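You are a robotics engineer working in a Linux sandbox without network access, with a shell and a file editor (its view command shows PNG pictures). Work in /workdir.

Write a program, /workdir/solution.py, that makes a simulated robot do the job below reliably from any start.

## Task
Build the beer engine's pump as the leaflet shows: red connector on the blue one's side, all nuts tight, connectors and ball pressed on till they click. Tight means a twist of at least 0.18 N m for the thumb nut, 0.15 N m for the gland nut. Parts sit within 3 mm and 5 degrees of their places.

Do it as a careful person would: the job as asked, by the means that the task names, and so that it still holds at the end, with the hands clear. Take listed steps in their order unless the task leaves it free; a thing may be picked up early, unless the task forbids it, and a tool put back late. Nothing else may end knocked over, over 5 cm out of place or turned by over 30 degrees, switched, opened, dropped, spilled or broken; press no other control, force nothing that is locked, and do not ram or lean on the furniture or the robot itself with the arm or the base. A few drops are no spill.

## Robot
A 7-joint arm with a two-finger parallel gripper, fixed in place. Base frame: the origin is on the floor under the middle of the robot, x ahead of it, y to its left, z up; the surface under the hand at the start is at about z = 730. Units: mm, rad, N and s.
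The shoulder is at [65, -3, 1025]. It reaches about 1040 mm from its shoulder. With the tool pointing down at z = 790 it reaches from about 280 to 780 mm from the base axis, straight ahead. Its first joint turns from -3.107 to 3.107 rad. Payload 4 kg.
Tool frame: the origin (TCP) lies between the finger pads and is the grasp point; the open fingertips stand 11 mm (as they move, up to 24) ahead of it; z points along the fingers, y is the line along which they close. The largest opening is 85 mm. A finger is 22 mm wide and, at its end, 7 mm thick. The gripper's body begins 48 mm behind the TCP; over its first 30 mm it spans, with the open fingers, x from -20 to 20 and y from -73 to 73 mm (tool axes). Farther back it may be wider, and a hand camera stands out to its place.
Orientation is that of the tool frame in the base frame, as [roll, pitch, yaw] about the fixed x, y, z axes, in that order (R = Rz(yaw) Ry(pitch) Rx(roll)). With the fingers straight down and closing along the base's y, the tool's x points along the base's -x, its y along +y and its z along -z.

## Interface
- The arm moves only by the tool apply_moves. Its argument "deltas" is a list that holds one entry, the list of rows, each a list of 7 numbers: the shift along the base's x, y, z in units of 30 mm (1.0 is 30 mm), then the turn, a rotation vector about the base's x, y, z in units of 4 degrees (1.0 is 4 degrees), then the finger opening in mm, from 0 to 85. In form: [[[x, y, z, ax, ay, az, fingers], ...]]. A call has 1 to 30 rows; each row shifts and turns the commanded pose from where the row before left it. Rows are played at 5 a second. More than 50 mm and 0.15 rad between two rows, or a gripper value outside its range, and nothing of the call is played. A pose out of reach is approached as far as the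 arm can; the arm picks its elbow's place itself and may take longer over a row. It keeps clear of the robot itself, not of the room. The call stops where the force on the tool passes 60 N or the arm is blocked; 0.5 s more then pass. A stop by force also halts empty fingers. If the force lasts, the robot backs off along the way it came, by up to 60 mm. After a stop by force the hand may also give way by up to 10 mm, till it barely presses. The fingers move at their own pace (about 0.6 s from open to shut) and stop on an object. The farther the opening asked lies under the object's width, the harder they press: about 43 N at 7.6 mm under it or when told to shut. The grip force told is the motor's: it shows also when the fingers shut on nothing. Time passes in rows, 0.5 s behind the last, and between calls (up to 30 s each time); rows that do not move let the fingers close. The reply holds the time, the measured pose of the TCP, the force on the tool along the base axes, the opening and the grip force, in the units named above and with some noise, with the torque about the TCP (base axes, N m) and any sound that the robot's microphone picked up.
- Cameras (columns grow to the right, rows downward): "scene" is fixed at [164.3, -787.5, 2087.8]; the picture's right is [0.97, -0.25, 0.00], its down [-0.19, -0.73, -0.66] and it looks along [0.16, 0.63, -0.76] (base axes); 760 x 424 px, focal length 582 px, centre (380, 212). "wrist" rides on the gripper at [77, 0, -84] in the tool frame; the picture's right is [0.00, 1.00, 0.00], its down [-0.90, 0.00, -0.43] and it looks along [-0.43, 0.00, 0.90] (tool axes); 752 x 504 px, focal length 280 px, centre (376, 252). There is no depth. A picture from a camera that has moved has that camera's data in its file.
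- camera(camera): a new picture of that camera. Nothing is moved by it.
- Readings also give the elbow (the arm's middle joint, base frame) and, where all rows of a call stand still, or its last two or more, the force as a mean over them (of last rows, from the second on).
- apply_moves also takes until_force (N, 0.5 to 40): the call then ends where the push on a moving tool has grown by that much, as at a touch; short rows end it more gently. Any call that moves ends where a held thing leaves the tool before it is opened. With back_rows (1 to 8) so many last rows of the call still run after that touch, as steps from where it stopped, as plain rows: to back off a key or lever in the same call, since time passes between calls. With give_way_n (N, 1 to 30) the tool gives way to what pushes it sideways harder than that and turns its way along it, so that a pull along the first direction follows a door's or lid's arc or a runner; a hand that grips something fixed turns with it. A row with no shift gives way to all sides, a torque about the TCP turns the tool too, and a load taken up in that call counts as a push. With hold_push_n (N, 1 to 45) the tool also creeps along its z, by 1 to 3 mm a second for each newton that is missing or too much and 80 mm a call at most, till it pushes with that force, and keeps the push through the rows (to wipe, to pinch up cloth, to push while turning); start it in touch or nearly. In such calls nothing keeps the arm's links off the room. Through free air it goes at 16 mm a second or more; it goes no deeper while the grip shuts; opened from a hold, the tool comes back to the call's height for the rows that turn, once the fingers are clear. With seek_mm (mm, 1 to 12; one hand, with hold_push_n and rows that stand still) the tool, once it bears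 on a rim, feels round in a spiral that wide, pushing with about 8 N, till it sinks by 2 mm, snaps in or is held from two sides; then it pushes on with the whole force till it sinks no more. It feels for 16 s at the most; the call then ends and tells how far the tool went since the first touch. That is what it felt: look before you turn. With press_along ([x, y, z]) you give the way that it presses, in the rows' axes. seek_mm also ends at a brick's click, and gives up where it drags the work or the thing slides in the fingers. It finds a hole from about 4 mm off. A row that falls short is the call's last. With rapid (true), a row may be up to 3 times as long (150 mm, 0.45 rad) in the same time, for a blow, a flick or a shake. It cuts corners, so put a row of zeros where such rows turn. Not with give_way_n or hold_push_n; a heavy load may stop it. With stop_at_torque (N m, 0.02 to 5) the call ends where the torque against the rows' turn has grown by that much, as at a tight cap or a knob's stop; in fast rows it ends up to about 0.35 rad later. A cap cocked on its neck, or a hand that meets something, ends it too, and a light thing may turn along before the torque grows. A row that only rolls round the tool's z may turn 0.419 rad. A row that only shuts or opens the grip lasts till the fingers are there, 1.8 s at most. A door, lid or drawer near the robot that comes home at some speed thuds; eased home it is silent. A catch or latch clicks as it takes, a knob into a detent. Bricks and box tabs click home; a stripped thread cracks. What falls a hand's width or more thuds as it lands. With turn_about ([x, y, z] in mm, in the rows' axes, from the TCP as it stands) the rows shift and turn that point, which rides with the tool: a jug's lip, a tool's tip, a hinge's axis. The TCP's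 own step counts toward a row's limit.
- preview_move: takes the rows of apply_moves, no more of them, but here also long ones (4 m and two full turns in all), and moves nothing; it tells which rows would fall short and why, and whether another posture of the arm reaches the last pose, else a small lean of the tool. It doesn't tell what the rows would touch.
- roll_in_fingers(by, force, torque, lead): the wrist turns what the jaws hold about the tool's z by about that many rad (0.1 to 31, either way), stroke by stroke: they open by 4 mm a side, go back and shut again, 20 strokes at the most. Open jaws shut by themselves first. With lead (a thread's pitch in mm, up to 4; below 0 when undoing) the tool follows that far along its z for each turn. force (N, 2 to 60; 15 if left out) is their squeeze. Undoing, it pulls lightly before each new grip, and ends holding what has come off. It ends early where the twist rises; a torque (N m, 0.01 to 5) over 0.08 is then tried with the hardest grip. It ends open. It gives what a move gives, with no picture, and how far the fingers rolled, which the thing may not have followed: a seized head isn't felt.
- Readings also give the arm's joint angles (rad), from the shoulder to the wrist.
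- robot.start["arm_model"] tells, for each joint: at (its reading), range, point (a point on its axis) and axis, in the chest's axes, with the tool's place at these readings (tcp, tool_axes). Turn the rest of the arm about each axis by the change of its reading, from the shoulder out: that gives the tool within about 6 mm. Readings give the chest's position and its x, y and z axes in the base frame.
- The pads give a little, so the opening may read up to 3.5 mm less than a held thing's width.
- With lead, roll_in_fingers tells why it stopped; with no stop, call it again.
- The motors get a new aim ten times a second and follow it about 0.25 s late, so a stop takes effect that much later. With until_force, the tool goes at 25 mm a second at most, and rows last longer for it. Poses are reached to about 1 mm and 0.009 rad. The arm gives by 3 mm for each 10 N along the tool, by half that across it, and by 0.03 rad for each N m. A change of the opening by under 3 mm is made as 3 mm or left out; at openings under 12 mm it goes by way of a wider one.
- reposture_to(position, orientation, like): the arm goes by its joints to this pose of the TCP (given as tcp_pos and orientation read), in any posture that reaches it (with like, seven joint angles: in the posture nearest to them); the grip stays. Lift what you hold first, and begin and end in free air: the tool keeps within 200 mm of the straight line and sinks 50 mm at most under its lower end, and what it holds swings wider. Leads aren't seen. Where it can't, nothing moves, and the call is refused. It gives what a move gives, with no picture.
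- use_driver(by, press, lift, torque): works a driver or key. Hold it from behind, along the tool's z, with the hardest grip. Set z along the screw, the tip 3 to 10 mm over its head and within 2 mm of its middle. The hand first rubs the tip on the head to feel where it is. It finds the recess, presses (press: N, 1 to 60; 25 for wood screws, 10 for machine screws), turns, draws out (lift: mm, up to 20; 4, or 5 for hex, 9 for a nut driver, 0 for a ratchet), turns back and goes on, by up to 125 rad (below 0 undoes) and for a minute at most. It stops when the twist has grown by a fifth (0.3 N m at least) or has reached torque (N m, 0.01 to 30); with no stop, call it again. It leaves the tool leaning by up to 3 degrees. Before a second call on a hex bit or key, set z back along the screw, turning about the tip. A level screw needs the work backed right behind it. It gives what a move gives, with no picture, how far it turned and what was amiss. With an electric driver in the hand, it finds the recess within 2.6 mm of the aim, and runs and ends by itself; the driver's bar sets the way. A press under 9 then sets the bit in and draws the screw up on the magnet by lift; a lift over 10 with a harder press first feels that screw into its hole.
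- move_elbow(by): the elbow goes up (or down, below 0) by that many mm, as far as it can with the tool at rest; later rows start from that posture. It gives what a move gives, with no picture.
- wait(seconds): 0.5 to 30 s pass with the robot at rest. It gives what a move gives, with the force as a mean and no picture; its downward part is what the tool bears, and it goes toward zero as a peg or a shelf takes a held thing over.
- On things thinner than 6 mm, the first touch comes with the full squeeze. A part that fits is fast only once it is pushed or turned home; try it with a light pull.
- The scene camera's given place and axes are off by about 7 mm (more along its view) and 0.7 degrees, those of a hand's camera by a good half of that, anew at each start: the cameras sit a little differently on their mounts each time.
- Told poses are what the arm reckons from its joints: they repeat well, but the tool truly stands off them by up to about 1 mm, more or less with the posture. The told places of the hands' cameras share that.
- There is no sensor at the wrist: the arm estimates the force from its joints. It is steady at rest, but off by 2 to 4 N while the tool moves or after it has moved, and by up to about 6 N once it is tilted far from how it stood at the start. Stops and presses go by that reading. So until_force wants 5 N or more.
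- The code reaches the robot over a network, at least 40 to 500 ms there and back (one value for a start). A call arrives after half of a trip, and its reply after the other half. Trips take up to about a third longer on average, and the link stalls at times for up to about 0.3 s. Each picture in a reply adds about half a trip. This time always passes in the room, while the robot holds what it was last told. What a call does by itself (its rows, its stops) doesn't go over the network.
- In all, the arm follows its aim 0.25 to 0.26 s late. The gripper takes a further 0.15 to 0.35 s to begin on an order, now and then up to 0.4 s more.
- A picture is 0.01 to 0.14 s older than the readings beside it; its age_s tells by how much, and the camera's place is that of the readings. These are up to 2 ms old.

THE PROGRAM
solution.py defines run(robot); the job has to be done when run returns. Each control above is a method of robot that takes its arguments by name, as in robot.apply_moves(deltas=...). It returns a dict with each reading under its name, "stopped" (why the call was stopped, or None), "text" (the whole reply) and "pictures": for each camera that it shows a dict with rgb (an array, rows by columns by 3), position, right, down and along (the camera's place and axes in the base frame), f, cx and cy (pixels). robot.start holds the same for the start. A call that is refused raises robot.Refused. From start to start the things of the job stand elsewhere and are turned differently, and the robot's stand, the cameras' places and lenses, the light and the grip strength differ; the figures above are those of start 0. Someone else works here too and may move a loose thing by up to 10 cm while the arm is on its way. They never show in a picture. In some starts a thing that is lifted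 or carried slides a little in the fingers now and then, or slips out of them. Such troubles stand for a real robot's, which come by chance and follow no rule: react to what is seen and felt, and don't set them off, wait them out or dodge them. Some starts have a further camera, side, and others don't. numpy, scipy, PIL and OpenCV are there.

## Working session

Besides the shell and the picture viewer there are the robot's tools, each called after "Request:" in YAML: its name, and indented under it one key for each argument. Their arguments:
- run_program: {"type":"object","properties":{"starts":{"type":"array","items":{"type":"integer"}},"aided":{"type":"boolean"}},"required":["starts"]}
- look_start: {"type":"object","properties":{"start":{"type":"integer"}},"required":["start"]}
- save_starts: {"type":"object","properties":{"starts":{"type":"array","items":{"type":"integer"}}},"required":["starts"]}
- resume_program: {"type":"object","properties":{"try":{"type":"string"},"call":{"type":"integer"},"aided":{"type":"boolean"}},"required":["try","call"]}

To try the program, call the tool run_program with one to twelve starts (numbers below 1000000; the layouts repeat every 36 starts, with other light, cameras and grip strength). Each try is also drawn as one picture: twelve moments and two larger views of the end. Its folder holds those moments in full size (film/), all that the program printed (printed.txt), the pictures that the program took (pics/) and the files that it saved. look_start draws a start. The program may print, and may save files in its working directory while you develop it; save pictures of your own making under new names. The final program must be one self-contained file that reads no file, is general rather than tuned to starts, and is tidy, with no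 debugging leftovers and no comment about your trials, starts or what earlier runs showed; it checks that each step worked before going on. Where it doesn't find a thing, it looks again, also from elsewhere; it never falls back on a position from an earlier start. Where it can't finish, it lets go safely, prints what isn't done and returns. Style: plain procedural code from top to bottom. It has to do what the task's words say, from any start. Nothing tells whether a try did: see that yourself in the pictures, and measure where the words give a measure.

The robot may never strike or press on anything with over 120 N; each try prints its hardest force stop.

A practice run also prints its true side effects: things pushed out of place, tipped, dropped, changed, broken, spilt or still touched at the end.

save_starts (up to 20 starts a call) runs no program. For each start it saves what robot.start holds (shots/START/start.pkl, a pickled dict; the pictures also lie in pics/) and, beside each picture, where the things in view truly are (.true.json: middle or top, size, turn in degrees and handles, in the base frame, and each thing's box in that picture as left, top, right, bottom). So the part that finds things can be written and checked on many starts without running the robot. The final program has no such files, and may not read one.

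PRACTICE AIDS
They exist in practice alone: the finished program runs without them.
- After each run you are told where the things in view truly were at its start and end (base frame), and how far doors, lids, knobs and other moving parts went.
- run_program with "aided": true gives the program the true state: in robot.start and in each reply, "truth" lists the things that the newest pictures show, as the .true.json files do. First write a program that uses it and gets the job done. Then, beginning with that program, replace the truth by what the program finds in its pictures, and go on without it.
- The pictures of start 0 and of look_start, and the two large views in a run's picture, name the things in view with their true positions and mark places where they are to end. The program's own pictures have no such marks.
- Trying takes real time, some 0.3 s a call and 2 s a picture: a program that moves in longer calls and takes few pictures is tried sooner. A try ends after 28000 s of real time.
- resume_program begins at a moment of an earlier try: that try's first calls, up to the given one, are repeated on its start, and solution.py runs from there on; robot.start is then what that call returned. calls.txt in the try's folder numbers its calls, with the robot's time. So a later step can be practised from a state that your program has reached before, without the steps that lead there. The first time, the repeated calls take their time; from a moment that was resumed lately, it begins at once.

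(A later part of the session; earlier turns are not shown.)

```bash
cd /workdir; cat src/e_handling.py
```

```text
# ---------------------------------------------------------------- what stands where

def on_pump(x, y, height):
    return pump["p"] + pump["R"] @ [x, y, height]


def pump_parts(but=None):
    """The base and the fitted parts, each as kind, place and axes."""
    places = {"base": (0, 0, 0), **pump["fitted"]} if "p" in pump else {}
    return [(kind_of(name), on_pump(*place), pump["R"]) for name, place in places.items() if name != but]


def screens_but(name):
    """The placed shapes that may hide a part: the pump and what the hand holds."""
    parts = pump_parts(name) + ([(kind_of(arm["held"]), *held_pose())] if arm["held"] else [])
    return [(SHAPES[kind], p, R) for kind, p, R in parts]


def floor_at(points):
    """The z of the table under these points, or of a flat face of the pump where there is one."""
    z = np.full(points.shape[:-1], TABLE)
    for kind, p, R in pump_parts():
        x, y, _ = np.moveaxis((points - p) @ R, -1, 0)
        for _, x0, x1, y0, y1, _, high in (piece for piece in SHAPES[kind] if piece[0] == "slab"):
            z = np.where((x0 < x) & (x < x1) & (y0 < y) & (y < y1), np.maximum(z, p[2] + high), z)
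    return z


def columns_of(kind, p, R):
    columns = []
    for what, *size in SHAPES[kind]:
        if what == "slab":
            top = p + R @ [np.mean(size[0:2]), np.mean(size[2:4]), size[5] + 1.5]
            half = (size[1] - size[0]) / 2, (size[3] - size[2]) / 2
            columns.append(column(top, top[2] - TABLE, 0.5, half, np.arctan2(R[1, 0], R[0, 0])))
        elif what == "globe":
            middle = p + R[:, 2] * size[1]
            columns.append(column(middle, middle[2] - TABLE + size[0], size[0]))
        elif what != "rim":
            radius, low, high, x, y = size
            a, b = p + R @ [x, y, low], p + R @ [x, y, high]
            if stance(R) != "lying":
                columns.append(column(b, max(a[2], b[2]) - TABLE + 2, radius + 0.3))
            else:
                columns.append(column((a + b) / 2, max(a[2], b[2]) - TABLE + radius, 0, ((high - low) / 2, radius),
                                      np.arctan2(R[1, 2], R[0, 2])))
    return columns


def obstacles(but=None):
    parts = pump_parts(but) + [(kind_of(name), *pose) for name, pose in things.items() if name not in (but, arm["held"], "base")]
    return room["columns"] + [one for part in parts for one in columns_of(*part)]


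def stray_columns():
    """Columns that cover wherever a loose part may have been put meanwhile."""
    return [[*one[:3], one[3] + 100, *one[4:]] for name, pose in things.items() if name != arm["held"]
            for one in columns_of(kind_of(name), *pose)]


def held_pose():
    t, Q = arm["hold"]
    return arm["p"] + arm["R"] @ t, arm["R"] @ Q


def load_points():
    """Points on the held part, in the tool frame."""
    if not arm["held"]:
        return np.zeros((0, 3))
    t, Q = arm["hold"]
    shape = SHAPES[kind_of(arm["held"])]
    return np.vstack([outline(shape, eye, 6)[0] for eye in (Q[2] * 500 + 1, -Q[2] * 500 + 1)] + [np.zeros(3)]) @ Q.T + t


# ---------------------------------------------------------------- looking about

def viewpoint(target, distance, yaw, lean=0.0, back=0.23):
    """The pose from which the camera sees the target, back rad off the fingers' direction."""
    R = hand_axes(yaw, lean)
    return target - R @ [77 - distance * np.sin(back), 0, distance * np.cos(back) - 84], R


def look_from(poses, grip=None):
    """A view from each of these poses that can be taken up, raised where something stands in the way."""
    views = []
    for p, R in poses:
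        skin, columns = np.vstack([hand_points(85 if grip is None else grip), load_points()]) @ R.T, obstacles()
        p = next((q for q in (drawn_in(p, R, p[2] + up) for up in range(0, 300, 10))
                  if gap_to(skin + q, columns) > 20 and reachable(q, R)), None)
        if p is not None:
            try:
                travel(p, R, grip)
            except Trouble:
                if arm["held"] or np.linalg.norm(arm["force"]) > 25:
                    raise
            views.append(look())
    return views


def sweep():
    """Views of the whole bench from fairly near."""
    poses = []
    for r, lean, angles in ((660, 0.35, np.arange(1.6, -0.9, -0.3)), (430, 0.25, np.arange(-0.8, 1.6, 0.4))):
        poses += [(polar(a, r, TABLE + 240), hand_axes(a, lean)) for a in angles
                  if cv2.pointPolygonTest(room["outline"], tuple(polar(a, r + 40, 0)[:2]), False) > 0]
    return look_from(poses, 85)


def look_round(spot, distance, swings):
    """Views of a spot from these sides."""
    lean = np.clip((distance_out(spot) - 550) / 500, 0, 0.6)
    return look_from([viewpoint(spot, distance, bearing(spot) + swing, lean) for swing in swings], 85)


def find(name):
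    """Looks for a part round about its last place, then all over the bench, and makes sure of it from near."""
    kind = kind_of(name)
    spots = [things.pop(name)[0]] if name in things else []
    spots += [fallen[name], pump["p"]] if name in fallen else []
    for spot in spots + [None]:
        views = sweep() if spot is None else look_round(spot, 330, (-1.8, -0.6, 0.6, 1.8) if name in fallen else (-0.6, 0.6))
        p, R, sure = search(name, views, [520, 200], 700) if spot is None else search(name, views, spot, 220)
        if sure > 0.3 and name != "base":
            things[name] = p, R
            views = look_round(foot_of(kind, p, R), 170 + height_of(kind) / 2, (-1.2, 0, 1.2))
            del things[name]
            p, R, sure = max(refit(name, p, R, views), search(name, views, p, 170), key=lambda one: one[2])
        if sure_enough(kind, sure):
            things[name] = p, R
            return
    fallen.setdefault(name, spots[0] if spots else pump["p"])
    raise Trouble("it is not to be found")


def confirm(name, views):
    """Fits a part anew to these views. Tells whether it still is about where it was."""
    kind = kind_of(name)
    p, R, sure = refit(name, *things[name], views, True)
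    if not sure_enough(kind, sure):
        elsewhere = search(name, views, things[name][0], 170)
        if sure_enough(kind, elsewhere[2] - 0.05) and elsewhere[2] > sure + 0.2:
            p, R, sure = elsewhere
        if sure < 0.33:
            find(name)
            return False
    same = np.linalg.norm(p - things[name][0]) < 4 and np.linalg.norm(R - things[name][1]) < 0.2
    things[name] = p, R
    return same


# ---------------------------------------------------------------- taking and setting down

ROUND = np.radians(np.arange(0, 360, 10))
FAR_LEANS = (0.0, 0.2, -0.2, 0.35, -0.35, 0.5, 0.62, 0.74, 0.85, 0.95)


def standing_hold(kind, lean):
    """Where a standing part's bottom lies in the tool frame when it is taken with this lean."""
    tip, _, width, _ = GRIPS[kind]
    x = -np.clip(lean / 0.3, -1, 1) * 6.6
    up = np.array([np.sin(lean), 0, -np.cos(lean)])
    return np.array([x, 0, finger_reach(width)]) - up * (tip + (11 - abs(x)) * abs(np.sin(lean)))


def standing_grasps(kind, pose, lean):
    """Ways to take a standing part: the tool's pose, the opening before, the width held."""
    for yaw in ROUND + np.arctan2(pose[1][1, 0], pose[1][0, 0]):
        R = hand_axes(yaw, lean)
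        yield pose[0] - R @ standing_hold(kind, lean), R, GRIPS[kind][1], GRIPS[kind][2]


def low_grasp(point, yaw, lean, width):
    """A grasp round a point of a toppled part, with the fingertips just off the floor."""
    R, height = hand_axes(yaw, lean), point[2] - floor_at(point) - 1.2
    x = -np.clip(lean / 0.6, -1, 1) * (11 - min(height / 1.35, 6))
    deep = (height - (11 - abs(x)) * abs(np.sin(lean))) / np.cos(lean)
    return point - R @ [x, 0, finger_reach(width) - min(deep, 12)], R, width + 18, width


def lying_grasp(kind, pose, lean, swing):
    """A way to take a lying part, the camera turned by swing from its top end: by its sides or by its ends."""
    p, A = pose
    yaw = np.arctan2(A[1, 2], A[0, 2]) + swing
    if abs(np.sin(swing)) > 0.7:
        return low_grasp(p + A[:, 2] * height_of(kind) / 2, yaw, lean, height_of(kind))
    return low_grasp(p + A[:, 2] * LYING[kind][3], yaw, lean, GRIPS[kind][2])


def grasps(kind, pose, lean):
    """The ways to take a part with this lean, however it rests."""
    if stance(pose[1]) == "standing":
        return list(standing_grasps(kind, pose, lean))
    if stance(pose[1]) == "overturned":
        middle = pose[0] - UP * height_of(kind) / 2
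        return [low_grasp(middle + 3 * lean * heading(yaw), yaw, lean, OVERTURNING[kind]) for yaw in ROUND]
    swings = [0, np.pi] + [np.pi / 2, -np.pi / 2] * (20 < height_of(kind) < 45)
    swings += [0.25, -0.25, np.pi + 0.25, np.pi - 0.25] * (kind in CLICKING and lean > 0.3)
    return [lying_grasp(kind, pose, lean, swing) for swing in swings]


def best_pose(choices, columns, headroom, least=2.0):
    """Of these choices (place, axes, opening, ...), the clearest one within reach, or None."""
    best, most = None, -np.inf
    for choice in choices:
        p, R, opening = choice[:3]
        if reachable(p, R) and reachable(p + UP * headroom, R):
            gap, (joints, stretch) = hand_gap(p, R, opening, columns), joints_for(p, R)
            failures = sum(np.linalg.norm(p - q) < 150 and np.linalg.norm(R - Q) < 0.4 for q, Q in arm["failed poses"])
            worth = min(gap, 12) - abs(joints[4:]) @ [2, 0, 1] - max(stretch - 705, 0) / 10 - 20 * failures
            if gap > least and worth > most:
                best, most = choice, worth
    return best


def best_grasp(name, pose, choices):
    kind = kind_of(name)
    own = [one for one in columns_of(kind, *pose) if kind in ("base", "top block")
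           and one[3] > 1 and np.hypot(one[0] - pose[0][0], one[1] - pose[0][1]) > 9]
    floor = TABLE if kind == "base" else floor_at(pose[0])
    columns = [one for one in obstacles(name) + own if one[2] > floor + 2]
    return best_pose(choices, columns, 65 if kind in ("barrel", "piston") else 40)


def any_grasp(name):
    for lean in FAR_LEANS:
        grasp = best_grasp(name, things[name], grasps(kind_of(name), things[name], lean))
        if grasp:
            return grasp
    return None


def check_hold(view):
    """Makes sure that the held part is still in the fingers. Gives its pose as the view shows it, and how well."""
    name, kind = arm["held"], kind_of(arm["held"])
    slack, reaches = (1.5, (5, 3, 2, 1.2, 1)) if kind in RINGS else (0.7, (3, 2, 1.2, 1))
    p, R, share = fit(SHAPES[kind], *held_pose(), [view], [slack, slack, 0, 0, 0, 0.03 * (kind == "top block")], (), reaches)
    if kind in RINGS and share < 0.45:
        fallen[name] = arm["p"] * [1, 1, 0] + UP * TABLE
        raise Trouble("it does not show on the fingers")
    if kind not in RINGS and (arm["width"] < arm["held width"] - 4 or arm["reply"]["grip_force"] < 0.8):
        fallen[name] = arm["p"] * [1, 1, 0] + UP * TABLE
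        arm["held"] = None
        del things[name]
        raise Trouble("it slipped out of the fingers")
    return p, R, share


def follow_slide(view):
    """Measures the hold anew where the part has slid or turned a little in the fingers. More than that is trouble."""
    kind, firm = kind_of(arm["held"]), check_hold(view)
    shape, (p, R), square = SHAPES[kind], held_pose(), kind == "top block"
    near = max((fit(shape, firm[0] - UP * down, about_z(spin) @ R, [view], [0.7, 0.7, 2, 0.02, 0.02, 0.05 * square], (), (3, 2, 1.2, 1))
                for down in (0, 3, 6) for spin in ((0, -0.08, 0.08) if square else (0,))), key=lambda one: one[2])
    shifts = np.array([[x, 0, z] for x in range(-10, 11) for z in range(-10, 11)]) @ arm["R"].T
    pads = arm["p"] + arm["R"][:, 2] * 18
    tipped = [(pads + T @ (p - pads), T @ R) for T in (turn(arm["R"][:, 1] * a) for a in np.arange(-0.32, 0.33, 0.08))]
    scores = np.array([agreement([view], shape, q, Q, shifts) for q, Q in tipped])
    i, j = np.unravel_index(scores.argmax(), scores.shape)
    far = fit(shape, tipped[i][0] + shifts[j], tipped[i][1], [view], [2, 2, 2, 0.04, 0.04, 0.05 * square], (), (3, 2, 1.2, 1))
    q, Q, _ = far if far[2] > near[2] + 0.2 else near
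    if np.linalg.norm(q - p) > 9 or Q[:, 2] @ R[:, 2] < np.cos(0.08):
        raise Trouble("it has slid in the fingers")
    if np.linalg.norm(q - p) > 2.6 or square and np.linalg.norm(q - p) + 40 * np.linalg.norm(Q - R) > 1.6:
        arm["hold"] = (q - arm["p"]) @ arm["R"], arm["R"].T @ Q


def take(name, choose):
    """Looks at a part, grips it by the grasp that choose() gives, and lifts it. False where there is no grasp."""
    kind = kind_of(name)
    for _ in range(6):
        grasp = choose()
        if grasp is None:
            return False
        p, R, opening, width = grasp
        t, Q = (things[name][0] - p) @ R, R.T @ things[name][1]
        views = (look_from([(p - R[:, 2] * 125, R)], opening)
                 or look_from([viewpoint(things[name][0], 220, yaw_of(R), 0.3)], opening)
                 or look_from([viewpoint(things[name][0], 300, bearing(p), 0.4)], opening))
        if not confirm(name, views):
            continue
        over = max(one[2] for one in columns_of(kind, *things[name])) + finger_reach(opening) + 16 - p[2]
        travel(drawn_in(things[name][0] - R @ t, R, p[2] + min(over, 60)), R)
        views.append(look())
        if not (confirm(name, views[-1:]) and confirm(name, views)):
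            continue
        R = things[name][1] @ Q.T
        p = things[name][0] - R @ t
        if move(p + UP * 3, R, step=10, until_force=12):
            rise(40)
            continue
        settle(p + UP * 3, R)
        shift(-UP * 3)
        set_grip(width - SOFT[kind] if kind in SOFT else 0)
        pause()
        if abs(arm["width"] - width) > 4 or arm["reply"]["grip_force"] < 1 and kind not in RINGS:
            set_grip(opening)
            rise(40)
            find(name)
            continue
        arm["held"], arm["held width"], arm["opening"] = name, arm["width"], opening
        middle = (things[name][0] - arm["p"]) @ arm["R"]
        arm["hold"] = np.array([t[0] if kind in RINGS else middle[0], t[1], middle[2]]), Q
        if kind != "base":
            shift(UP * 28, step=7)
            p, R, _ = check_hold(look())
            arm["hold"] = (p - arm["p"]) @ arm["R"], arm["R"].T @ R
        return True
    raise Trouble("it could not be gripped")


def hand_for(p, R):
    """The tool's pose that gives the held part this pose."""
    t, Q = arm["hold"]
    return p - R @ Q.T @ t, R @ Q.T


def levelled(Q, most=np.pi):
    """The axes of a part held as Q, with the camera toward the base's x and the tool leant to set the part upright."""
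    return hand_axes(0, np.clip(np.arctan2(Q[0, 2], -Q[2, 2]), -most, most)) @ Q


def let_go(opening, by=40):
    arm["held"] = None
    set_grip(opening)
    rise(by)


def free_spots(name, near):
    """Places on the bench with room round them, the better ones first."""
    columns = obstacles(name) + room["kept free"]
    size = max(one[3] + np.hypot(one[4], one[5]) for one in columns_of(kind_of(name), *things[name]))
    ranked = []
    for spot in (polar(a, r, TABLE) for r in range(380, 661, 20) for a in np.arange(-0.7, 1.5, 20 / r)):
        if cv2.pointPolygonTest(room["outline"], (spot[0], spot[1]), True) > size + 45:
            space = min(gap_to(spot[None], [one], 200) - 0.4 * (one[2] - TABLE) for one in columns) - size
            if space > 10:
                ranked.append((min(space, 70) - np.linalg.norm(spot - near) / 25 - abs(distance_out(spot) - 540) / 12, spot))
    return [spot for _, spot in sorted(ranked, key=lambda one: -one[0])]


def set_down(axes, suits=lambda pose: True):
    """Sets the held part on a free spot, with one of these axes(spot), in a pose that suits."""
    name, (t, Q) = arm["held"], arm["hold"]
    columns, middle = obstacles(), height_of(kind_of(name)) / 2
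    skin = hand_points(arm["width"])
    load = np.vstack([load_points(), skin[skin[:, 2] > 0] + [0, 0, 0.5]])
    for spot in free_spots(name, things[name][0])[:120]:
        choices = []
        for A in axes(spot):
            p, R = hand_for(spot - A[:, 2] * middle, A)
            p = p + UP * (TABLE - (load @ R[2]).min() - p[2])
            choices.append((p, R, arm["opening"], (p + R @ t, A)))
        choice = best_pose(choices, columns, 45, 4.0)
        if choice and suits(choice[3]):
            break
    else:
        return False
    p, R, opening, pose = choice
    travel(p + UP * 20, R)
    move(p + UP * 5, step=8, until_force=8) or shift(-UP * 6, step=1.5, until_force=6)
    things[name] = pose
    let_go(opening)
    return True


def as_held(spot):
    """The held part's axes as they were on the bench, turned every way."""
    return [about_z(yaw) @ things[arm["held"]][1] for yaw in ROUND]


def take_anyhow(name):
    """Takes a part by any grasp; a neighbour that stands in the hand's way is put aside first."""
    for other in sorted(set(things) - {name}, key=lambda other: np.linalg.norm(things[other][0] - things[name][0])):
        if take(name, lambda: any_grasp(name)):
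            return
        if np.linalg.norm(things[other][0] - things[name][0]) < 220 and take(other, lambda: any_grasp(other)):
            room["kept free"].append(column(things[name][0], 0, 150))
            done = set_down(as_held)
            room["kept free"].pop()
            if not done:
                raise Trouble("there is no room to clear the way")
    if not take(name, lambda: any_grasp(name)):
        raise Trouble("the hand cannot get at it")


def move_aside(name, suits=lambda pose: True):
    """Takes a part in any way and sets it where it suits, or at least nearer to hand."""
    take_anyhow(name)
    if not (set_down(as_held, suits) or set_down(as_held)):
        raise Trouble("there is no room to set it down")


def raising_grasp(name, pose):
    """A slanting grasp from which a toppled part can be turned upright, or over its edge."""
    kind = kind_of(name)
    if stance(pose[1]) == "lying":
        return best_grasp(name, pose, [lying_grasp(kind, pose, 0.9, np.pi), lying_grasp(kind, pose, -0.68, 0)])
    return best_grasp(name, pose, grasps(kind, pose, 1.05)) if stance(pose[1]) == "overturned" else None


def stand_up(name):
    """Stands a toppled part on its bottom."""
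    def top_to_robot(spot):
        A = things[name][1]
        return [about_z(bearing(spot) + np.pi + off - np.arctan2(A[1, 2], A[0, 2])) @ A for off in (0, 0.3, -0.3)]

    for _ in range(7):
        if stance(things[name][1]) == "standing":
            return
        if take(name, lambda: raising_grasp(name, things[name])):
            raised = levelled(arm["hold"][1], 0.9)
            if set_down(lambda spot: [about_z(yaw) @ raised for yaw in ROUND]) and name in fallen:
                find(name)
        elif stance(things[name][1]) != "standing":
            take_anyhow(name)
            if not set_down(top_to_robot, lambda pose: raising_grasp(name, pose)):
                set_down(as_held)
        if arm["held"]:
            raise Trouble("there is no room to set it down")
    raise Trouble("it could not be stood up")


def take_standing(name, lean, suits=lambda grasp: True):
    """Takes a part upright with this lean; first stands it up or brings it nearer where that is needed."""
    def grasp_at(pose):
        choices = [one for one in standing_grasps(kind_of(name), pose, lean) if suits((pose, one))]
        return best_grasp(name, pose, choices) if stance(pose[1]) == "standing" else None

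    if name not in things:
        find(name)
    for _ in range(4):
        stand_up(name)
        if take(name, lambda: grasp_at(things[name])):
            return
        if stance(things[name][1]) == "standing":
            move_aside(name, grasp_at)
    raise Trouble("no grasp for it was found")
```

```bash
cd /workdir; cat src/f_steps.py
```

```text
# ---------------------------------------------------------------- the pump

# The leaflet's steps: the part, its spot on the pump, the height at which its bottom meets the pump,
# and the height at which it ends.
STEPS = [("foot valve", (0, 0), 41, 26), ("bottom seal", (0, 0), 52, 26), ("barrel", (0, 0), 54, 34),
         ("piston", (0, 0), 130, 41), ("flap valve", (0, 0), 201, 63), ("top seal", (0, 0), 130, 123),
         ("top block", (0, 0), 201, 123.5)]
STEPS += [(f"thumb nut {n + 1}", STUDS[corner], 156, 144) for n, corner in enumerate((0, 2, 1, 3))]
STEPS += [("gland seal", (0, 0), 201, 158), ("gland nut", (0, 0), 201, 150), ("blue connector", INLET, 38, 26),
          ("red connector", OUTLET, 156, 144), ("ball", (0, 0), 201, 188)]
# The heights from which some parts fall into place, since the fingers cannot follow them.
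DROPS = {"bottom seal": 35, "flap valve": 160, "top seal": 124}
ROD_END = [rod(5, 125, 146.3), rod(3.5, 146.3, 157.5)]
LEADS = {"thumb nut": 1.0, "gland nut": 1.5}
TWIST = 0.3


def refit_pump(views, slack=4.0):
    """Fits the base anew to these views. Gives how far it has shifted, or None where it does not show."""
    p, R, share = fit(SHAPES["base"], pump["p"], pump["R"], views, [slack, slack, 0, 0, 0, slack / 100], screens_but("base"))
    if share < 0.4:
        return None
    moved = np.linalg.norm(p - pump["p"]) + 60 * np.linalg.norm(R - pump["R"])
    pump["p"], pump["R"] = p, R
    return moved


def inspect(height, swings=(-0.9, 0.9)):
    """Looks at the pump from two sides and takes its place from that; searches for it if it has been moved."""
    for distance in (190, 330, 420):
        a, grip = bearing(pump["p"]), None if arm["held"] else 60
        pump["views"] = look_from([viewpoint(on_pump(0, 0, height), distance, a + swing, 0, 0.33)
                                   for swing in sorted(swings, key=lambda s: abs(wrap(a + s - yaw_of(arm["R"]))))], grip)
        if refit_pump(pump["views"]) is not None:
            return
        shifts = cells([0, 0], 120, 3, -TABLE).reshape(-1, 3)
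        turned = [about_z(a) @ pump["R"] for a in np.arange(-0.6, 0.61, 0.1)]
        scores = np.array([agreement(pump["views"], SHAPES["base"], pump["p"], R, shifts, screens_but("base")) for R in turned])
        i, j = np.unravel_index(scores.argmax(), scores.shape)
        before = pump["p"], pump["R"]
        pump["p"], pump["R"] = pump["p"] + shifts[j], turned[i]
        if refit_pump(pump["views"]) is not None:
            return
        pump["p"], pump["R"] = before
    raise Trouble("the pump is not to be seen")


def survey():
    """Finds the bench, the base and the parts, and trims the camera's mount on the base."""
    rise(max(1090 - arm["p"][2], 1))
    things.clear()
    pump.pop("p", None)
    change_posture(polar(-0.45, 420, 1090), hand_axes(-0.45, 0.3))
    ring = [-0.45, 0, 0.45, 0.9, 1.35]
    views = look_from([(polar(a, 400, 1040), hand_axes(a, 0.5)) for a in ring]
                      + [(polar(a, 580, 1045), hand_axes(a, 0.65)) for a in ring[::-1]], 85)
    learn_bench(views)
    map_room(views)
    p, R, sure = search("base", views, [520, 200], 550)
    if sure < 0.36:
        views += sweep()
        p, R, sure = search("base", views, [520, 200], 550)
        if sure < 0.36:
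            raise Trouble("the pump's base is not to be found")
    pump["p"], pump["R"] = p, R
    poses = [viewpoint(p + UP * 40, distance, bearing(p) + swing, lean) for swing, lean, distance in (
        (-2.6, 0, 380), (-1.57, 0, 300), (-0.7, 0.5, 370), (0, 0, 300), (0.7, 0.5, 330), (1.57, 0, 300), (2.6, 0, 320))]
    close = look_from([(np.array([*q[:2], max(q[2], TABLE + 215)]), Q) for q, Q in poses], 85)
    for tries_left in (1, 0):
        trim = arm["trim"]
        p, R, share = fit(SHAPES["base"], p, R, close, [10, 10, 0, 0, 0, 0.1], reaches=(8, 6, 4, 3, 2, 1.5, 1.2, 1), trim=True)
        if share > 0.55:
            break
        if not tries_left:
            raise Trouble("the pump's base does not keep its place")
        arm["trim"] = trim
        inspect(40)
        close = look_from([(q + pump["p"] - p, Q) for q, Q in poses], 85)
        p, R = pump["p"], pump["R"]
    pump["p"], pump["R"], pump["views"] = p, R, close
    views = [aim_camera(view, arm["trim"]) for view in views + close]
    map_room(views)
    names = sorted((step[0] for step in STEPS), key=lambda name: name in ("barrel", "ball"))
    for more_views in (list, sweep):
        if len(things) < len(names):
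            views, layers = views + more_views(), {}
            for name in (name for name in names if name not in things):
                p, R, sure = search(name, views, [520, 200], 700, layers)
                if sure_enough(kind_of(name), sure):
                    things[name] = p, R


def within_reach(p, R):
    """Whether the hand can work on a pump that stands so."""
    a, tab = bearing(p), np.arctan2(R[1, 0], R[0, 0]) - np.pi / 2
    poses = [(p + UP * 310, hand_axes(a))] + [(p + R @ [*stud, 222], hand_axes(a)) for stud in STUDS]
    blue = any(reachable(p + R @ [*INLET, 115], hand_axes(tab + off, -0.15)) for off in (0, 0.3, -0.3))
    return blue and all(reachable(*pose) for pose in poses)


def draw_base_nearer():
    """Where the base stands too far off, slides it nearer by as little as will do."""
    for _ in range(3):
        p, R = pump["p"], pump["R"]
        if within_reach(p, R):
            return
        choices = []
        for far, off, spin in np.ndindex(15, 7, 5):
            q, Q = p - (far + 1) * 10 * heading(bearing(p) + (off - 3) * 0.25), about_z((spin - 2) * 0.15) @ R
            if within_reach(q + 5 * heading(bearing(q)), Q):
                swept = [columns_of("base", (p + q) / 2, R)[0], columns_of("base", q, Q)[0]]
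                rim_points = outline(SHAPES["base"][:1], UP * 999, 8)[0] @ Q.T + q
                blocking = [name for name, pose in things.items() if gap_to(
                    outline(SHAPES[kind_of(name)], pose[1][2] * 999 + 1, 8)[0] @ pose[1].T * [1, 1, 0] + pose[0] * [1, 1, 0]
                    + UP * TABLE, swept) < 14]
                if gap_to(rim_points, room["columns"]) > 10:
                    choices.append((10 * far + 8 * abs(spin - 2) + 12 * len(blocking), q, Q, blocking))
        _, q, Q, blocking = min(choices, key=lambda one: one[0])
        room["kept free"] = columns_of("base", q, Q)
        for name in blocking:
            move_aside(name)
        room["kept free"] = []
        things["base"] = p, R
        gripped = take("base", lambda: any_grasp("base"))
        p, R = things.pop("base")
        if not gripped:
            raise Trouble("the hand cannot get at the base")
        arm["held"] = None
        move(*hand_for(q, Q), step=4)
        pump["p"], pump["R"] = held_pose()
        let_go(arm["opening"], 150)
        inspect(40)


def clear_pump():
    """Puts aside the parts that the hand could not get at once the pump has grown."""
    for n, (name, *_) in enumerate(STEPS):
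        if name in things and np.linalg.norm(things[name][0] - pump["p"]) < 250:
            pump["fitted"] = {other: np.array([*spot, seat]) for other, spot, _, seat in STEPS[:n]}
            hemmed_in = any_grasp(name) is None
            pump["fitted"] = {}
            if hemmed_in and any_grasp(name):
                move_aside(name)


# ---------------------------------------------------------------- fitting a part

def fitting_poses(kind, t, A, point, spins=None):
    """Tool poses that set a part, held with its bottom at t and the axes A, upright on a point of the pump."""
    if kind == "top block":
        axes = [pump["R"]]
    else:
        axes = [about_z(yaw) @ pump["R"] @ levelled(A) for yaw in ROUND]
    return [(point - B @ A.T @ t, B @ A.T, max(GRIPS[kind][2:])) for B in axes]


def best_fitting(kind, t, A, spot, entry, seat):
    """The tool's pose at the part's deepest point, with the hand turned clear of the pump."""
    point = on_pump(*spot, DROPS.get(kind, seat))
    columns = [one for one in obstacles() if np.hypot(one[0] - point[0], one[1] - point[1]) > 5 or one[4]]
    headroom = max(entry, 201 * (kind == "top seal")) + 25 - (point[2] - TABLE)
    return best_pose(fitting_poses(kind, t, A, point), columns, headroom, -0.5)


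def take_to_fit(name, spot, entry, seat):
    """Takes a part with the least lean that lets the hand fit it."""
    kind = kind_of(name)
    if kind == "top block":
        return take_standing(name, 0, lambda both: best_fitting(
            kind, standing_hold(kind, 0), both[1][1].T @ both[0][1], spot, entry, seat))
    for lean in (-0.15, -0.2, -0.1, -0.3, 0, -0.36) if kind == "blue connector" else (0, 0.15, 0.3):
        if best_fitting(kind, standing_hold(kind, lean), hand_axes(0, lean).T, spot, entry, seat):
            return take_standing(name, lean)
    raise Trouble("the hand has no room at the pump")


def sight(kind, spot, views):
    """Where the pictures show the thing that this part goes on or into, in the pump's own x and y."""
    if kind in ("piston", "top seal"):
        owner, shape, offset = "barrel", SHAPES["barrel"], (0, 0)
    elif kind == "red connector":
        owner, shape, offset = "top block", [NIPPLE], OUTLET
    elif kind == "thumb nut":
        owner, shape, offset = "base", [rod(2.5, 144, 154.8, *spot)], spot
    elif kind == "blue connector":
        owner, shape, offset = "base", [rod(4.6, 24.6, 36, *spot)], spot
    elif "piston" in pump["fitted"]:
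        owner, shape, offset = "piston", ROD_END, (0, 0)
    else:
        owner, shape, offset = "base", [rod(20.2, 24.6, 38.4), rim(9.1, 38.4)], (0, 0)
    before = on_pump(*pump["fitted"].get(owner, (0, 0, 0)))
    p, _, share = fit(shape, before, pump["R"], views, [1.5, 1.5, 0, 0, 0, 0], screens_but(owner))
    place = ((p if share > 0.3 else before) - pump["p"]) @ pump["R"]
    if owner != "base":
        pump["fitted"][owner] = place
    return place[:2] + offset


def height_held():
    return held_pose()[0][2] - TABLE


def hold_at(xy, height, step=12.0):
    """Sets the held part upright over a spot of the pump, its bottom at this height."""
    A = held_pose()[1]
    A = pump["R"] if arm["held"] == "top block" else turn(np.cross(A[:, 2], UP)) @ A
    p, R = hand_for(on_pump(*xy, height), A)
    if move(p, R, step=step, until_force=10):
        return False
    settle(p, R, arm["hold"][0])
    return True


def lower(height, force=7, step=3.0):
    """Lowers the held part till its bottom is at this height or it meets something."""
    shift(UP * (height - height_held()), step=step, until_force=force)
    return height_held()


def bring(name, spot, entry, seat):
    """Carries the held part over its spot and measures both. Gives the spot as it is seen."""
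    kind = kind_of(name)
    for _ in range(3):
        pose = best_fitting(kind, *arm["hold"], spot, entry, seat)
        if pose is None:
            raise Trouble("the hand has no room at the pump")
        over = max(entry + 25, 165 if entry < 60 and spot == (0, 0) else 0, 215 * (kind == "top seal"))
        travel(drawn_in(pose[0], pose[1], TABLE + over - (pose[1] @ arm["hold"][0])[2]), pose[1])
        view = look()
        follow_slide(view)
        before = pump["p"], pump["R"]
        moved = refit_pump([view])
        pump["p"], pump["R"] = before
        if kind == "top block" or moved is not None and moved < 4:
            break
        inspect(entry)
    views = pump["views"] + [view]
    xy = sight(kind, spot, views)
    if over > entry + 25:
        hold_at(xy, entry + 22, 20)
        views.append(look())
        follow_slide(views[-1])
        xy = sight(kind, spot, views)
    return xy


def feel_in(xy, start, aim, enough, force=7):
    """Lowers the held part from start toward aim; where it stops above enough, tries again a little to each side."""
    for n in range(20):
        off = 0.55 * np.sqrt(n) * heading(2.4 * n)[:2]
        if hold_at(xy + off, start) and lower(aim, force) < enough:
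            return xy + off
        stuck = height_held()
        shift(UP * 4, step=4)
        start = min(start, stuck + 3)
        if n % 3 == 0:
            follow_slide(look())
    raise Trouble("it does not go on")


def screw_tight(kind):
    """Turns the nut between the fingers till its twist has risen. Gives how far the fingers rolled for that."""
    rolled = 0.0
    for _ in range(10):
        reply = note(arm["robot"].roll_in_fingers(by=31, force=15, torque=TWIST, lead=LEADS[kind]), True)
        arm["grip"] = min(arm["width"], 85.0)
        rolled += reply["fingers rolled"]
        if "twist" in reply["text"]:
            return rolled
    return np.inf


def press(forces):
    """Presses down, harder each time, till a click is heard."""
    for force in forces:
        play([(arm["aim p"], arm["aim R"])] * 6, hold_push_n=force, press_along=[0, 0, -1])
        if "heard" in arm["reply"]["text"]:
            break
    clicked = "heard" in arm["reply"]["text"]
    shift(UP * np.clip(0.25 * arm["force"][2], 0, 10))
    return clicked


def seen_in_place(name, swings=(-0.9, 0.9)):
    """Looks where a fitted part has come to rest. Tells whether it shows on its seat."""
    kind, place = kind_of(name), pump["fitted"][name]
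    inspect(min(place[2] + height_of(kind), 170), swings)
    views, others = pump["views"], screens_but(name)
    fits = [fit(SHAPES[kind], on_pump(*place) + UP * up, pump["R"], views, [1.5, 1.5, 2, 0.05, 0.05, 0.02], others, (3, 2, 1.2, 1))
            for up in (0, 4)]
    p, R, share = max(fits, key=lambda one: one[2])
    if share < 0.5 or kind in SOFT and paint(views, kind, p, R, others) < 0.15:
        return False
    place[:2] = ((p - pump["p"]) @ pump["R"])[:2]
    return True


def tighten_again(name):
    """Grips a nut on the pump and turns it till it is tight. Tells whether it was so already."""
    kind, (x, y, seat) = kind_of(name), pump["fitted"][name]
    hold = standing_hold(kind, 0), hand_axes(0).T
    pose = best_fitting(kind, *hold, (x, y), seat + 5, seat)
    if pose is None:
        raise Trouble("the hand has no room at the pump")
    p, R, opening = pose
    travel(p + UP * 25, R, opening)
    pump["views"].append(look())
    p = on_pump(*sight(kind, (x, y), pump["views"]), seat) - R @ hold[0]
    if move(p, R, step=5, until_force=10):
        inspect(seat)
        raise Trouble("the hand does not get round it")
    settle(p, R)
    rolled = screw_tight(kind)
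    let_go(opening, 30)
    if rolled == np.inf:
        raise Trouble("it does not get tight")
    return rolled < 1.5


def tighten_all(kind):
    """Goes round the nuts of a kind till none gives any more, since each lets the others loosen a little."""
    for _ in range(3):
        if all([tighten_again(name) for name in pump["fitted"] if kind_of(name) == kind]):
            break


def press_home(name):
    """Presses on a part's top with the shut fingertips. Tells whether it clicked."""
    kind, (x, y, seat) = kind_of(name), pump["fitted"][name]
    top = on_pump(x, y, seat + height_of(kind))
    for lean in (0, -0.15, -0.3):
        axes = [hand_axes(yaw, lean) for yaw in ROUND + np.arctan2(pump["R"][1, 0], pump["R"][0, 0])]
        tip = np.array([-np.sign(lean) * 6, 0, finger_reach(0)])
        pose = best_pose([(top - R @ tip, R, 0) for R in axes], obstacles(name), 30, 0.0)
        if pose:
            travel(pose[0] + UP * 22, pose[1], 0)
            move(pose[0], step=3, until_force=7)
            clicked = press((20, 30, 40))
            rise(25)
            return clicked
    raise Trouble("the hand has no room at the pump")


def put_on(name, spot, entry, seat):
    """Fetches a part, feels it into its place and makes it fast there."""
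    kind = kind_of(name)
    take_to_fit(name, spot, entry, seat)
    xy = bring(name, spot, entry, seat)
    if kind in DROPS:
        xy = feel_in(xy, entry + 3, DROPS[kind], DROPS[kind] + 5, 6)
    elif kind == "top block":
        feel_in(xy, entry + 3, 153, 156, 8)
        xy = feel_in(np.zeros(2), 153, seat - 4, seat + 8, 10)
    elif kind in LEADS:
        xy = feel_in(xy, entry + 3, seat, seat + 9, 6)
    elif kind in CLICKING:
        xy = feel_in(xy, entry + 3, seat, entry - 3.5, 8)
    else:
        xy = feel_in(xy, entry + 3, seat - 3, seat + (3.3 if kind == "barrel" else 8))
    if kind in CLICKING and press((18, 25)):
        pump["clicked"].add(name)
    del things[name]
    pump["fitted"][name] = np.array([*xy, seat])
    arm["held"] = None
    if kind in LEADS:
        if np.linalg.norm(arm["hold"][0] - standing_hold(kind, 0)) > 2.5:
            R = hand_axes(yaw_of(arm["R"]))
            p = held_pose()[0] - R @ standing_hold(kind, 0)
            set_grip(GRIPS[kind][3])
            move(p, R)
            settle(p, R)
        screw_tight(kind)
    let_go(GRIPS[kind][3], 25)


def do_step(name, spot, entry, seat):
    """One step of the leaflet, with its checks."""
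    kind = kind_of(name)
    if name not in pump["fitted"]:
        put_on(name, spot, entry, seat)
    if not seen_in_place(name) and kind in SOFT and not seen_in_place(name, (-1.6, 0, 1.6)):
        del pump["fitted"][name]
        fallen[name] = pump["p"]
        raise Trouble("it does not show in its place")
    if name in ("thumb nut 4", "gland nut"):
        tighten_all(kind)
    if kind in CLICKING and name not in pump["clicked"] and not press_home(name):
        raise Trouble("it did not click")


# ---------------------------------------------------------------- the job

def free_hand():
    """Gets the hand clear and sets down what it still holds."""
    if not arm["held"] and arm["reply"]["grip_force"] > 3:
        set_grip(min(arm["width"] + 12, 85))
    rise(30)
    if arm["held"] and not set_down(as_held):
        raise Trouble("there is no room to set it down")
    room["kept free"] = []
    things.pop("base", None)


def persist(what, action, *arguments):
    """Tries an action a few times; after a mishap it frees the hand and finds what fell. Tells whether it came off."""
    for attempt in range(6):
        try:
            if attempt:
                free_hand()
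                for name in [name for name in fallen if name not in things and name not in pump["fitted"]]:
                    find(name)
            action(*arguments)
            return True
        except Exception as trouble:
            print(f"{what}: {trouble}")
    return False


def run(robot):
    arm.update({"robot": robot, "held": None, "grip": 85.0, "trim": np.zeros(6), "failed poses": []})
    pump.update({"fitted": {}, "clicked": set()})
    room.update({"columns": [], "kept free": []})
    note(robot.start, True)
    steps = list(STEPS)
    if persist("looking over the bench", survey):
        persist("drawing the base nearer", draw_base_nearer)
        persist("making room round the base", clear_pump)
        while steps and persist(steps[0][0], do_step, *steps[0]):
            steps.pop(0)
    persist("freeing the hand", free_hand)
    persist("lifting the hand", rise, 70)
    print("Not done: " + ", ".join(step[0] for step in steps) if steps else "The pump is built.")
```

```bash
cd /workdir; cat dev/x5.py; echo ------; cat dev/overlay.py; echo ------; cat dev/build.sh; echo -----; cat dev/ed.py; echo ----; cat dev/mk.sh; ls dev runs
```

```text
def _run(robot):
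    arm.update({"robot": robot, "held": None, "grip": 85.0, "trim": np.zeros(6), "failed poses": []}); pump.update({"fitted": {}, "clicked": set()}); room.update({"columns": [], "kept free": []})
    note(robot.start, True); print(list(robot.roll_in_fingers(by=0.1).keys())); note(robot.wait(seconds=.5), True); survey(); DEV['step'] = 'x'
    pickle.dump(({k: v for k, v in arm.items() if k not in ('robot', 'reply') and not isinstance(k, tuple)}, things, {k: v for k, v in pump.items() if k != 'views'}, room), open('state0.pkl', 'wb'))
    N = {'barrel': 'pump barrel', 'ball': 'rod ball', 'blue connector': 'inlet connector', 'red connector': 'outlet connector'}
    for name, onbase in (('foot valve', 0), ('flap valve', 0), ('top seal', 0), ('thumb nut 1', 1), ('gland seal', 0), ('gland nut', 0), ('piston', 0), ('barrel', 0)):
        DEV['step'] = 'drop ' + name; c0 = DEV['calls']; print('==', name)
        try:
            if not take(name, lambda: any_grasp(name)): continue
            spot = free_spots(name, things[name][0])[0]; a = bearing(spot); lean0 = np.arctan2(arm['hold'][1][0, 2], -arm['hold'][1][2, 2])
            if onbase: spot = on_pump(0, 66, 0)
            R = hand_axes(a, lean0); q = spot + UP * (150 if not onbase else 60) - R @ arm['hold'][0]; side = heading(a + np.pi / 2)
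            if onbase: R = hand_axes(np.arctan2(pump['R'][1, 0], pump['R'][0, 0]) + np.pi / 2, lean0); q = spot + UP * 14 - R @ arm['hold'][0]
            travel(q - side * (90 if not onbase else 0), R); op = arm['opening']; k = kind_of(name); arm['held'] = None
            if onbase: set_grip(op)
            else: play([(q + side * s, R) for s in (-60, -25, 10, 45)], op)
            del things[name]; fallen[name] = arm['p'] * [1, 1, 0] + UP * TABLE; rise(30)
            def tr():
                c = [t for t in DEV['truth'] if t['name'] == N.get(k, k)]
                t = min(c, key=lambda t: np.linalg.norm(t['centre'] - things[name][0])); return '%d/%s z%d' % (t['tilt'], stance(things[name][1])[0], t['centre'][2] - 730)
            find(name); s = tr(); stand_up(name)
            if onbase: move_aside(name); find(name)
            DEV['events'].append('%s %s>%s %d' % (name[:7], s, tr(), DEV['calls'] - c0))
        except Exception as e:
            traceback.print_exc(file=sys.stdout); DEV['events'].append('%s %s' % (name[:7], e))
            try: free_hand()
            except Exception: arm['held'] = None; set_grip(85); rise(40)
------

# ================================================================ development log
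import sys, pickle, traceback, time, functools, re
np.set_printoptions(precision=2, suppress=True, linewidth=200)
DEV = dict(pics=[], calls=0, step='', truth=None, events=[])
def _stack():
    return '/'.join(f.name for f in traceback.extract_stack()[:-2] if f.name in globals() and f.name not in ('run', '_run', 'play', 'move', 'shift', 'note', 'do_step', 'put_on', 'take_to_fit', '_stack', 'persist') and not f.name.startswith('_'))
def _rel(p):
    return (p - pump['p']) @ pump['R'] if 'p' in pump else p
class _Spy:
    def __init__(s, r): s.r, s.Refused, s.start = r, r.Refused, r.start
    def __getattr__(s, n):
        def f(**k):
            DEV['calls'] += 1
            try: rep = getattr(s.r, n)(**k)
            except s.Refused as e:
                print('   REFUSED', n, e); raise
            if n == 'camera':
                DEV['truth'] = rep.get('truth')
                DEV['pics'].append(dict(tag=DEV['step'] + ':' + _stack(), call=DEV['calls'], p=arm['p'], R=arm['R'], w=arm['width'], held=arm['held'], hold=arm.get('hold'), trim=arm['trim'], pump=(pump.get('p'), pump.get('R'), dict(pump['fitted'])), things=dict(things), truth=rep.get('truth')))
                print('  %d pic %d %s' % (DEV['calls'], len(DEV['pics']), _stack()))
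            else:
                p = np.array(rep['tcp_pos']); R = Rotation.from_euler('xyz', rep['orientation']).as_matrix(); DEV['t'] = rep['time']
                extra = ' | '.join(l for l in rep['text'].split('\n') if re.search('heard|stopped|rolled|short|felt', l))
                print('  %d %.0fs %s %s %s' % (DEV['calls'], rep['time'], _stack(), '' if n == 'apply_moves' else n, ','.join('%s=%s' % x for x in k.items() if x[0] in ('until_force', 'hold_push_n'))),
                      ('part', _rel(p + R @ arm['hold'][0])) if arm['held'] else ('tcp', p), 'F', np.array(rep['wrist_force']), 'w', rep['gripper_width'], rep['grip_force'], 'q', np.array(rep['joint angles'])[[2, 4, 5, 6]], extra)
                if 'left the tool' in extra or 'thud' in extra or 'crack' in extra: DEV['events'].append('%s@%d %s' % (DEV['step'], DEV['calls'], extra[:60]))
            return rep
        return f
def _trace(name, show):
    g = globals()[name]
    def _w(*a, **k):
        r = g(*a, **k); 
        try: print('    >', name, *show(a, r))
        except Exception as e: print('    >', name, 'LOGERR', e)
        return r
    globals()[name] = _w
_fit = fit
def fit(*a, **k):
    r = _fit(*a, **k); DEV.setdefault('sh', []).append(round(r[2], 2)); del DEV['sh'][:-3]; return r
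_trace('check_hold', lambda a, r: (arm['held'], (r[0] - held_pose()[0]) @ arm['R'], round(r[2], 2)))
_fs = follow_slide
def follow_slide(v):
    h = arm['hold']; _fs(v)
    if arm['hold'] is not h: print('    > followed', arm['hold'][0] - h[0], np.degrees(Rotation.from_matrix(arm['hold'][1] @ h[1].T).as_rotvec()))
_trace('confirm', lambda a, r: (a[0], r, things[a[0]][0], things[a[0]][1][:, 2], DEV['sh'][-1]))
_trace('refit_pump', lambda a, r: (r and round(r, 2), pump['p'], DEV['sh'][-1]))
_trace('sight', lambda a, r: (a[0], r, DEV['sh'][-1]))
_trace('seen_in_place', lambda a, r: (a[0], r, pump['fitted'][a[0]], DEV['sh'][-2:], round(DEV['paint'], 2), [(_rel(np.array(t['centre'])), t['tilt']) for t in DEV['truth'] or [] if np.linalg.norm((np.array(t['centre']) - on_pump(*pump['fitted'][a[0]]))[:2]) < 15 and a[0].split()[0][:4] in t['name'].replace('inlet', 'blue').replace('outlet', 'red ')]))
_paint = paint
def paint(*a):
    DEV['paint'] = _paint(*a); return DEV['paint']
_trace('search', lambda a, r: (a[0], r[0], r[1] is not None and r[1][:, 2], round(r[2], 2)))
_trace('survey', lambda a, r: (pump['p'], arm['trim'], len(things), len(room['columns'])))
def _dump():
    pickle.dump(DEV['pics'], open('pics.pkl', 'wb'))
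_do = do_step
def do_step(*s):
    DEV['step'] = s[0]; print('==', s[0], DEV['calls'])
    pickle.dump(({k: v for k, v in arm.items() if k not in ('robot', 'reply') and not isinstance(k, tuple)}, things, {k: v for k, v in pump.items() if k != 'views'}, dict(room, fallen=fallen)), open('state%d.pkl' % DEV['calls'], 'wb'))
    try: return _do(*s)
    finally: _dump()
def print(*a, _print=print, **k):
    e = sys.exc_info()[1]
    if e is not None and sys._getframe(1).f_code.co_name == 'persist':
        DEV['events'].append('%d %s' % (DEV['calls'], a[0]))
        if not isinstance(e, Trouble): traceback.print_exc(file=sys.stdout); DEV['events'].append('CRASH')
    _print(*a, **k)
_run = run
def run(robot):
    so = sys.stdout; sys.stdout = open('out.txt', 'w', buffering=1)
    try: _run(_Spy(robot))
    except Exception as e:
        traceback.print_exc(file=sys.stdout); DEV['events'].append('CRASH %s %r' % (DEV['step'], e))
    _dump(); sys.stdout = so
    print(len(pump['fitted']), 'fitted;', '; '.join(DEV['events'])[:500])
------
cd /workdir; cat src/[a-f]_*.py dev/overlay.py $1 > solution.py; python3 -c "import ast;ast.parse(open('solution.py').read())" && wc -l solution.py
-----
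A,B,C,D,E_,F=['/workdir/src/'+x for x in 'a_motion.py b_shapes.py c_vision.py d_search.py e_handling.py f_steps.py'.split()]
def sub(f,a,b,n=1):
    s=open(f).read(); assert s.count(a)>=1,(f,a); open(f,'w').write(s.replace(a,b,n))
def fn(f,name,new):
    """replace a whole top-level function"""
    import re
    s=open(f).read(); i=s.index('def '+name+'('); m=re.search(r'\n\n\n(?=\S)|\n\Z',s[i:]); j=i+m.start()
    new=new.strip('\n')
    open(f,'w').write(s[:i]+new+s[j:] if new else s[:i].rstrip('\n')+s[j:])
----
cd /workdir; export OMP_NUM_THREADS=1 OPENBLAS_NUM_THREADS=1; (timeout 550 python3 dev/mock2.py $(seq 0 2 35) > /tmp/o0 2>&1 & timeout 550 python3 dev/mock2.py $(seq 1 2 35) > /tmp/o1 2>&1; wait); cat /tmp/o0 /tmp/o1 | sed "s/ connector//g; s/thumb nut/tn/g; s/'//g" | grep -v "fitted 16" | grep -v "is built" | grep -v "^     \[\]   !flip" | cut -c1-200 | head -${1:-60}; cat /tmp/o0 /tmp/o1 | grep -c "fitted 16"
dev:
build.sh
cal0.py
cal12.pkl
cal13.pkl
cal14.pkl
dims.py
ed.py
kin.py
lib0.py
mk.sh
mock.py
mock2.py
mockx.py
o.sh
overlay.py
p.py
p1.py
s1.py
sh.py
slides.py
t1.py
t10.py
t11.py
t12.py
t13.py
t14.py
t15.py
t15b.py
t16.py
t17.py
t18.py
t19.py
t2.py
t20.py
t21.py
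t22.py
t23.py
t24.py
t25.py
t26.py
t27.py
t28.py
t29.py
t3.py
t30.py
t4.py
t5.py
t6.py
t7.py
t8.py
t9.py
tex016.pkl
tr016.pkl
trim016.pkl
util.py
v.py
v1.py
v2.py
v3.py
v4.py
v5.py
vt.py
world11.pkl
world16.pkl
world2.pkl
world22.pkl
world24.pkl
world25.pkl
world29.pkl
world31.pkl
world35.pkl
world4.pkl
world5.pkl
world9.pkl
x1.py
x2.py
x3.py
x4.py
x5.py
x_collect.py
x_mech.py
x_mech2.py

runs:
002_start1
004_start13
005_start3
006_start13
007_start33
007_start6
008_start6
009_start12
009_start13
009_start14
010_start10
010_start15
010_start3
010_start6
011_start10
011_start3
011_start6
012_start10
012_start3
013_start10
013_start3
014_start10
015_start10
016_start38
016_start40
016_start41
016_start45
016_start47
016_start52
016_start58
016_start60
016_start61
016_start65
016_start67
016_start71
017_start103
017_start75
017_start76
017_start80
017_start82
017_start86
017_start94
017_start97
018_start108
018_start110
018_start117
018_start120
018_start121
018_start132
018_start137
018_start141
019_start0
019_start1
020_start1
021_start144
021_start145
021_start146
021_start147
021_start150
021_start152
021_start153
021_start157
021_start166
021_start174
022_start157
023_start0
023_start22
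023_start30
024_start0
024_start13
024_start3
024_start30
024_start9
025_start0
025_start13
025_start30
026_start184
026_start185
026_start187
026_start190
026_start191
026_start192
026_start194
026_start195
026_start199
026_start205
026_start207
026_start214
```

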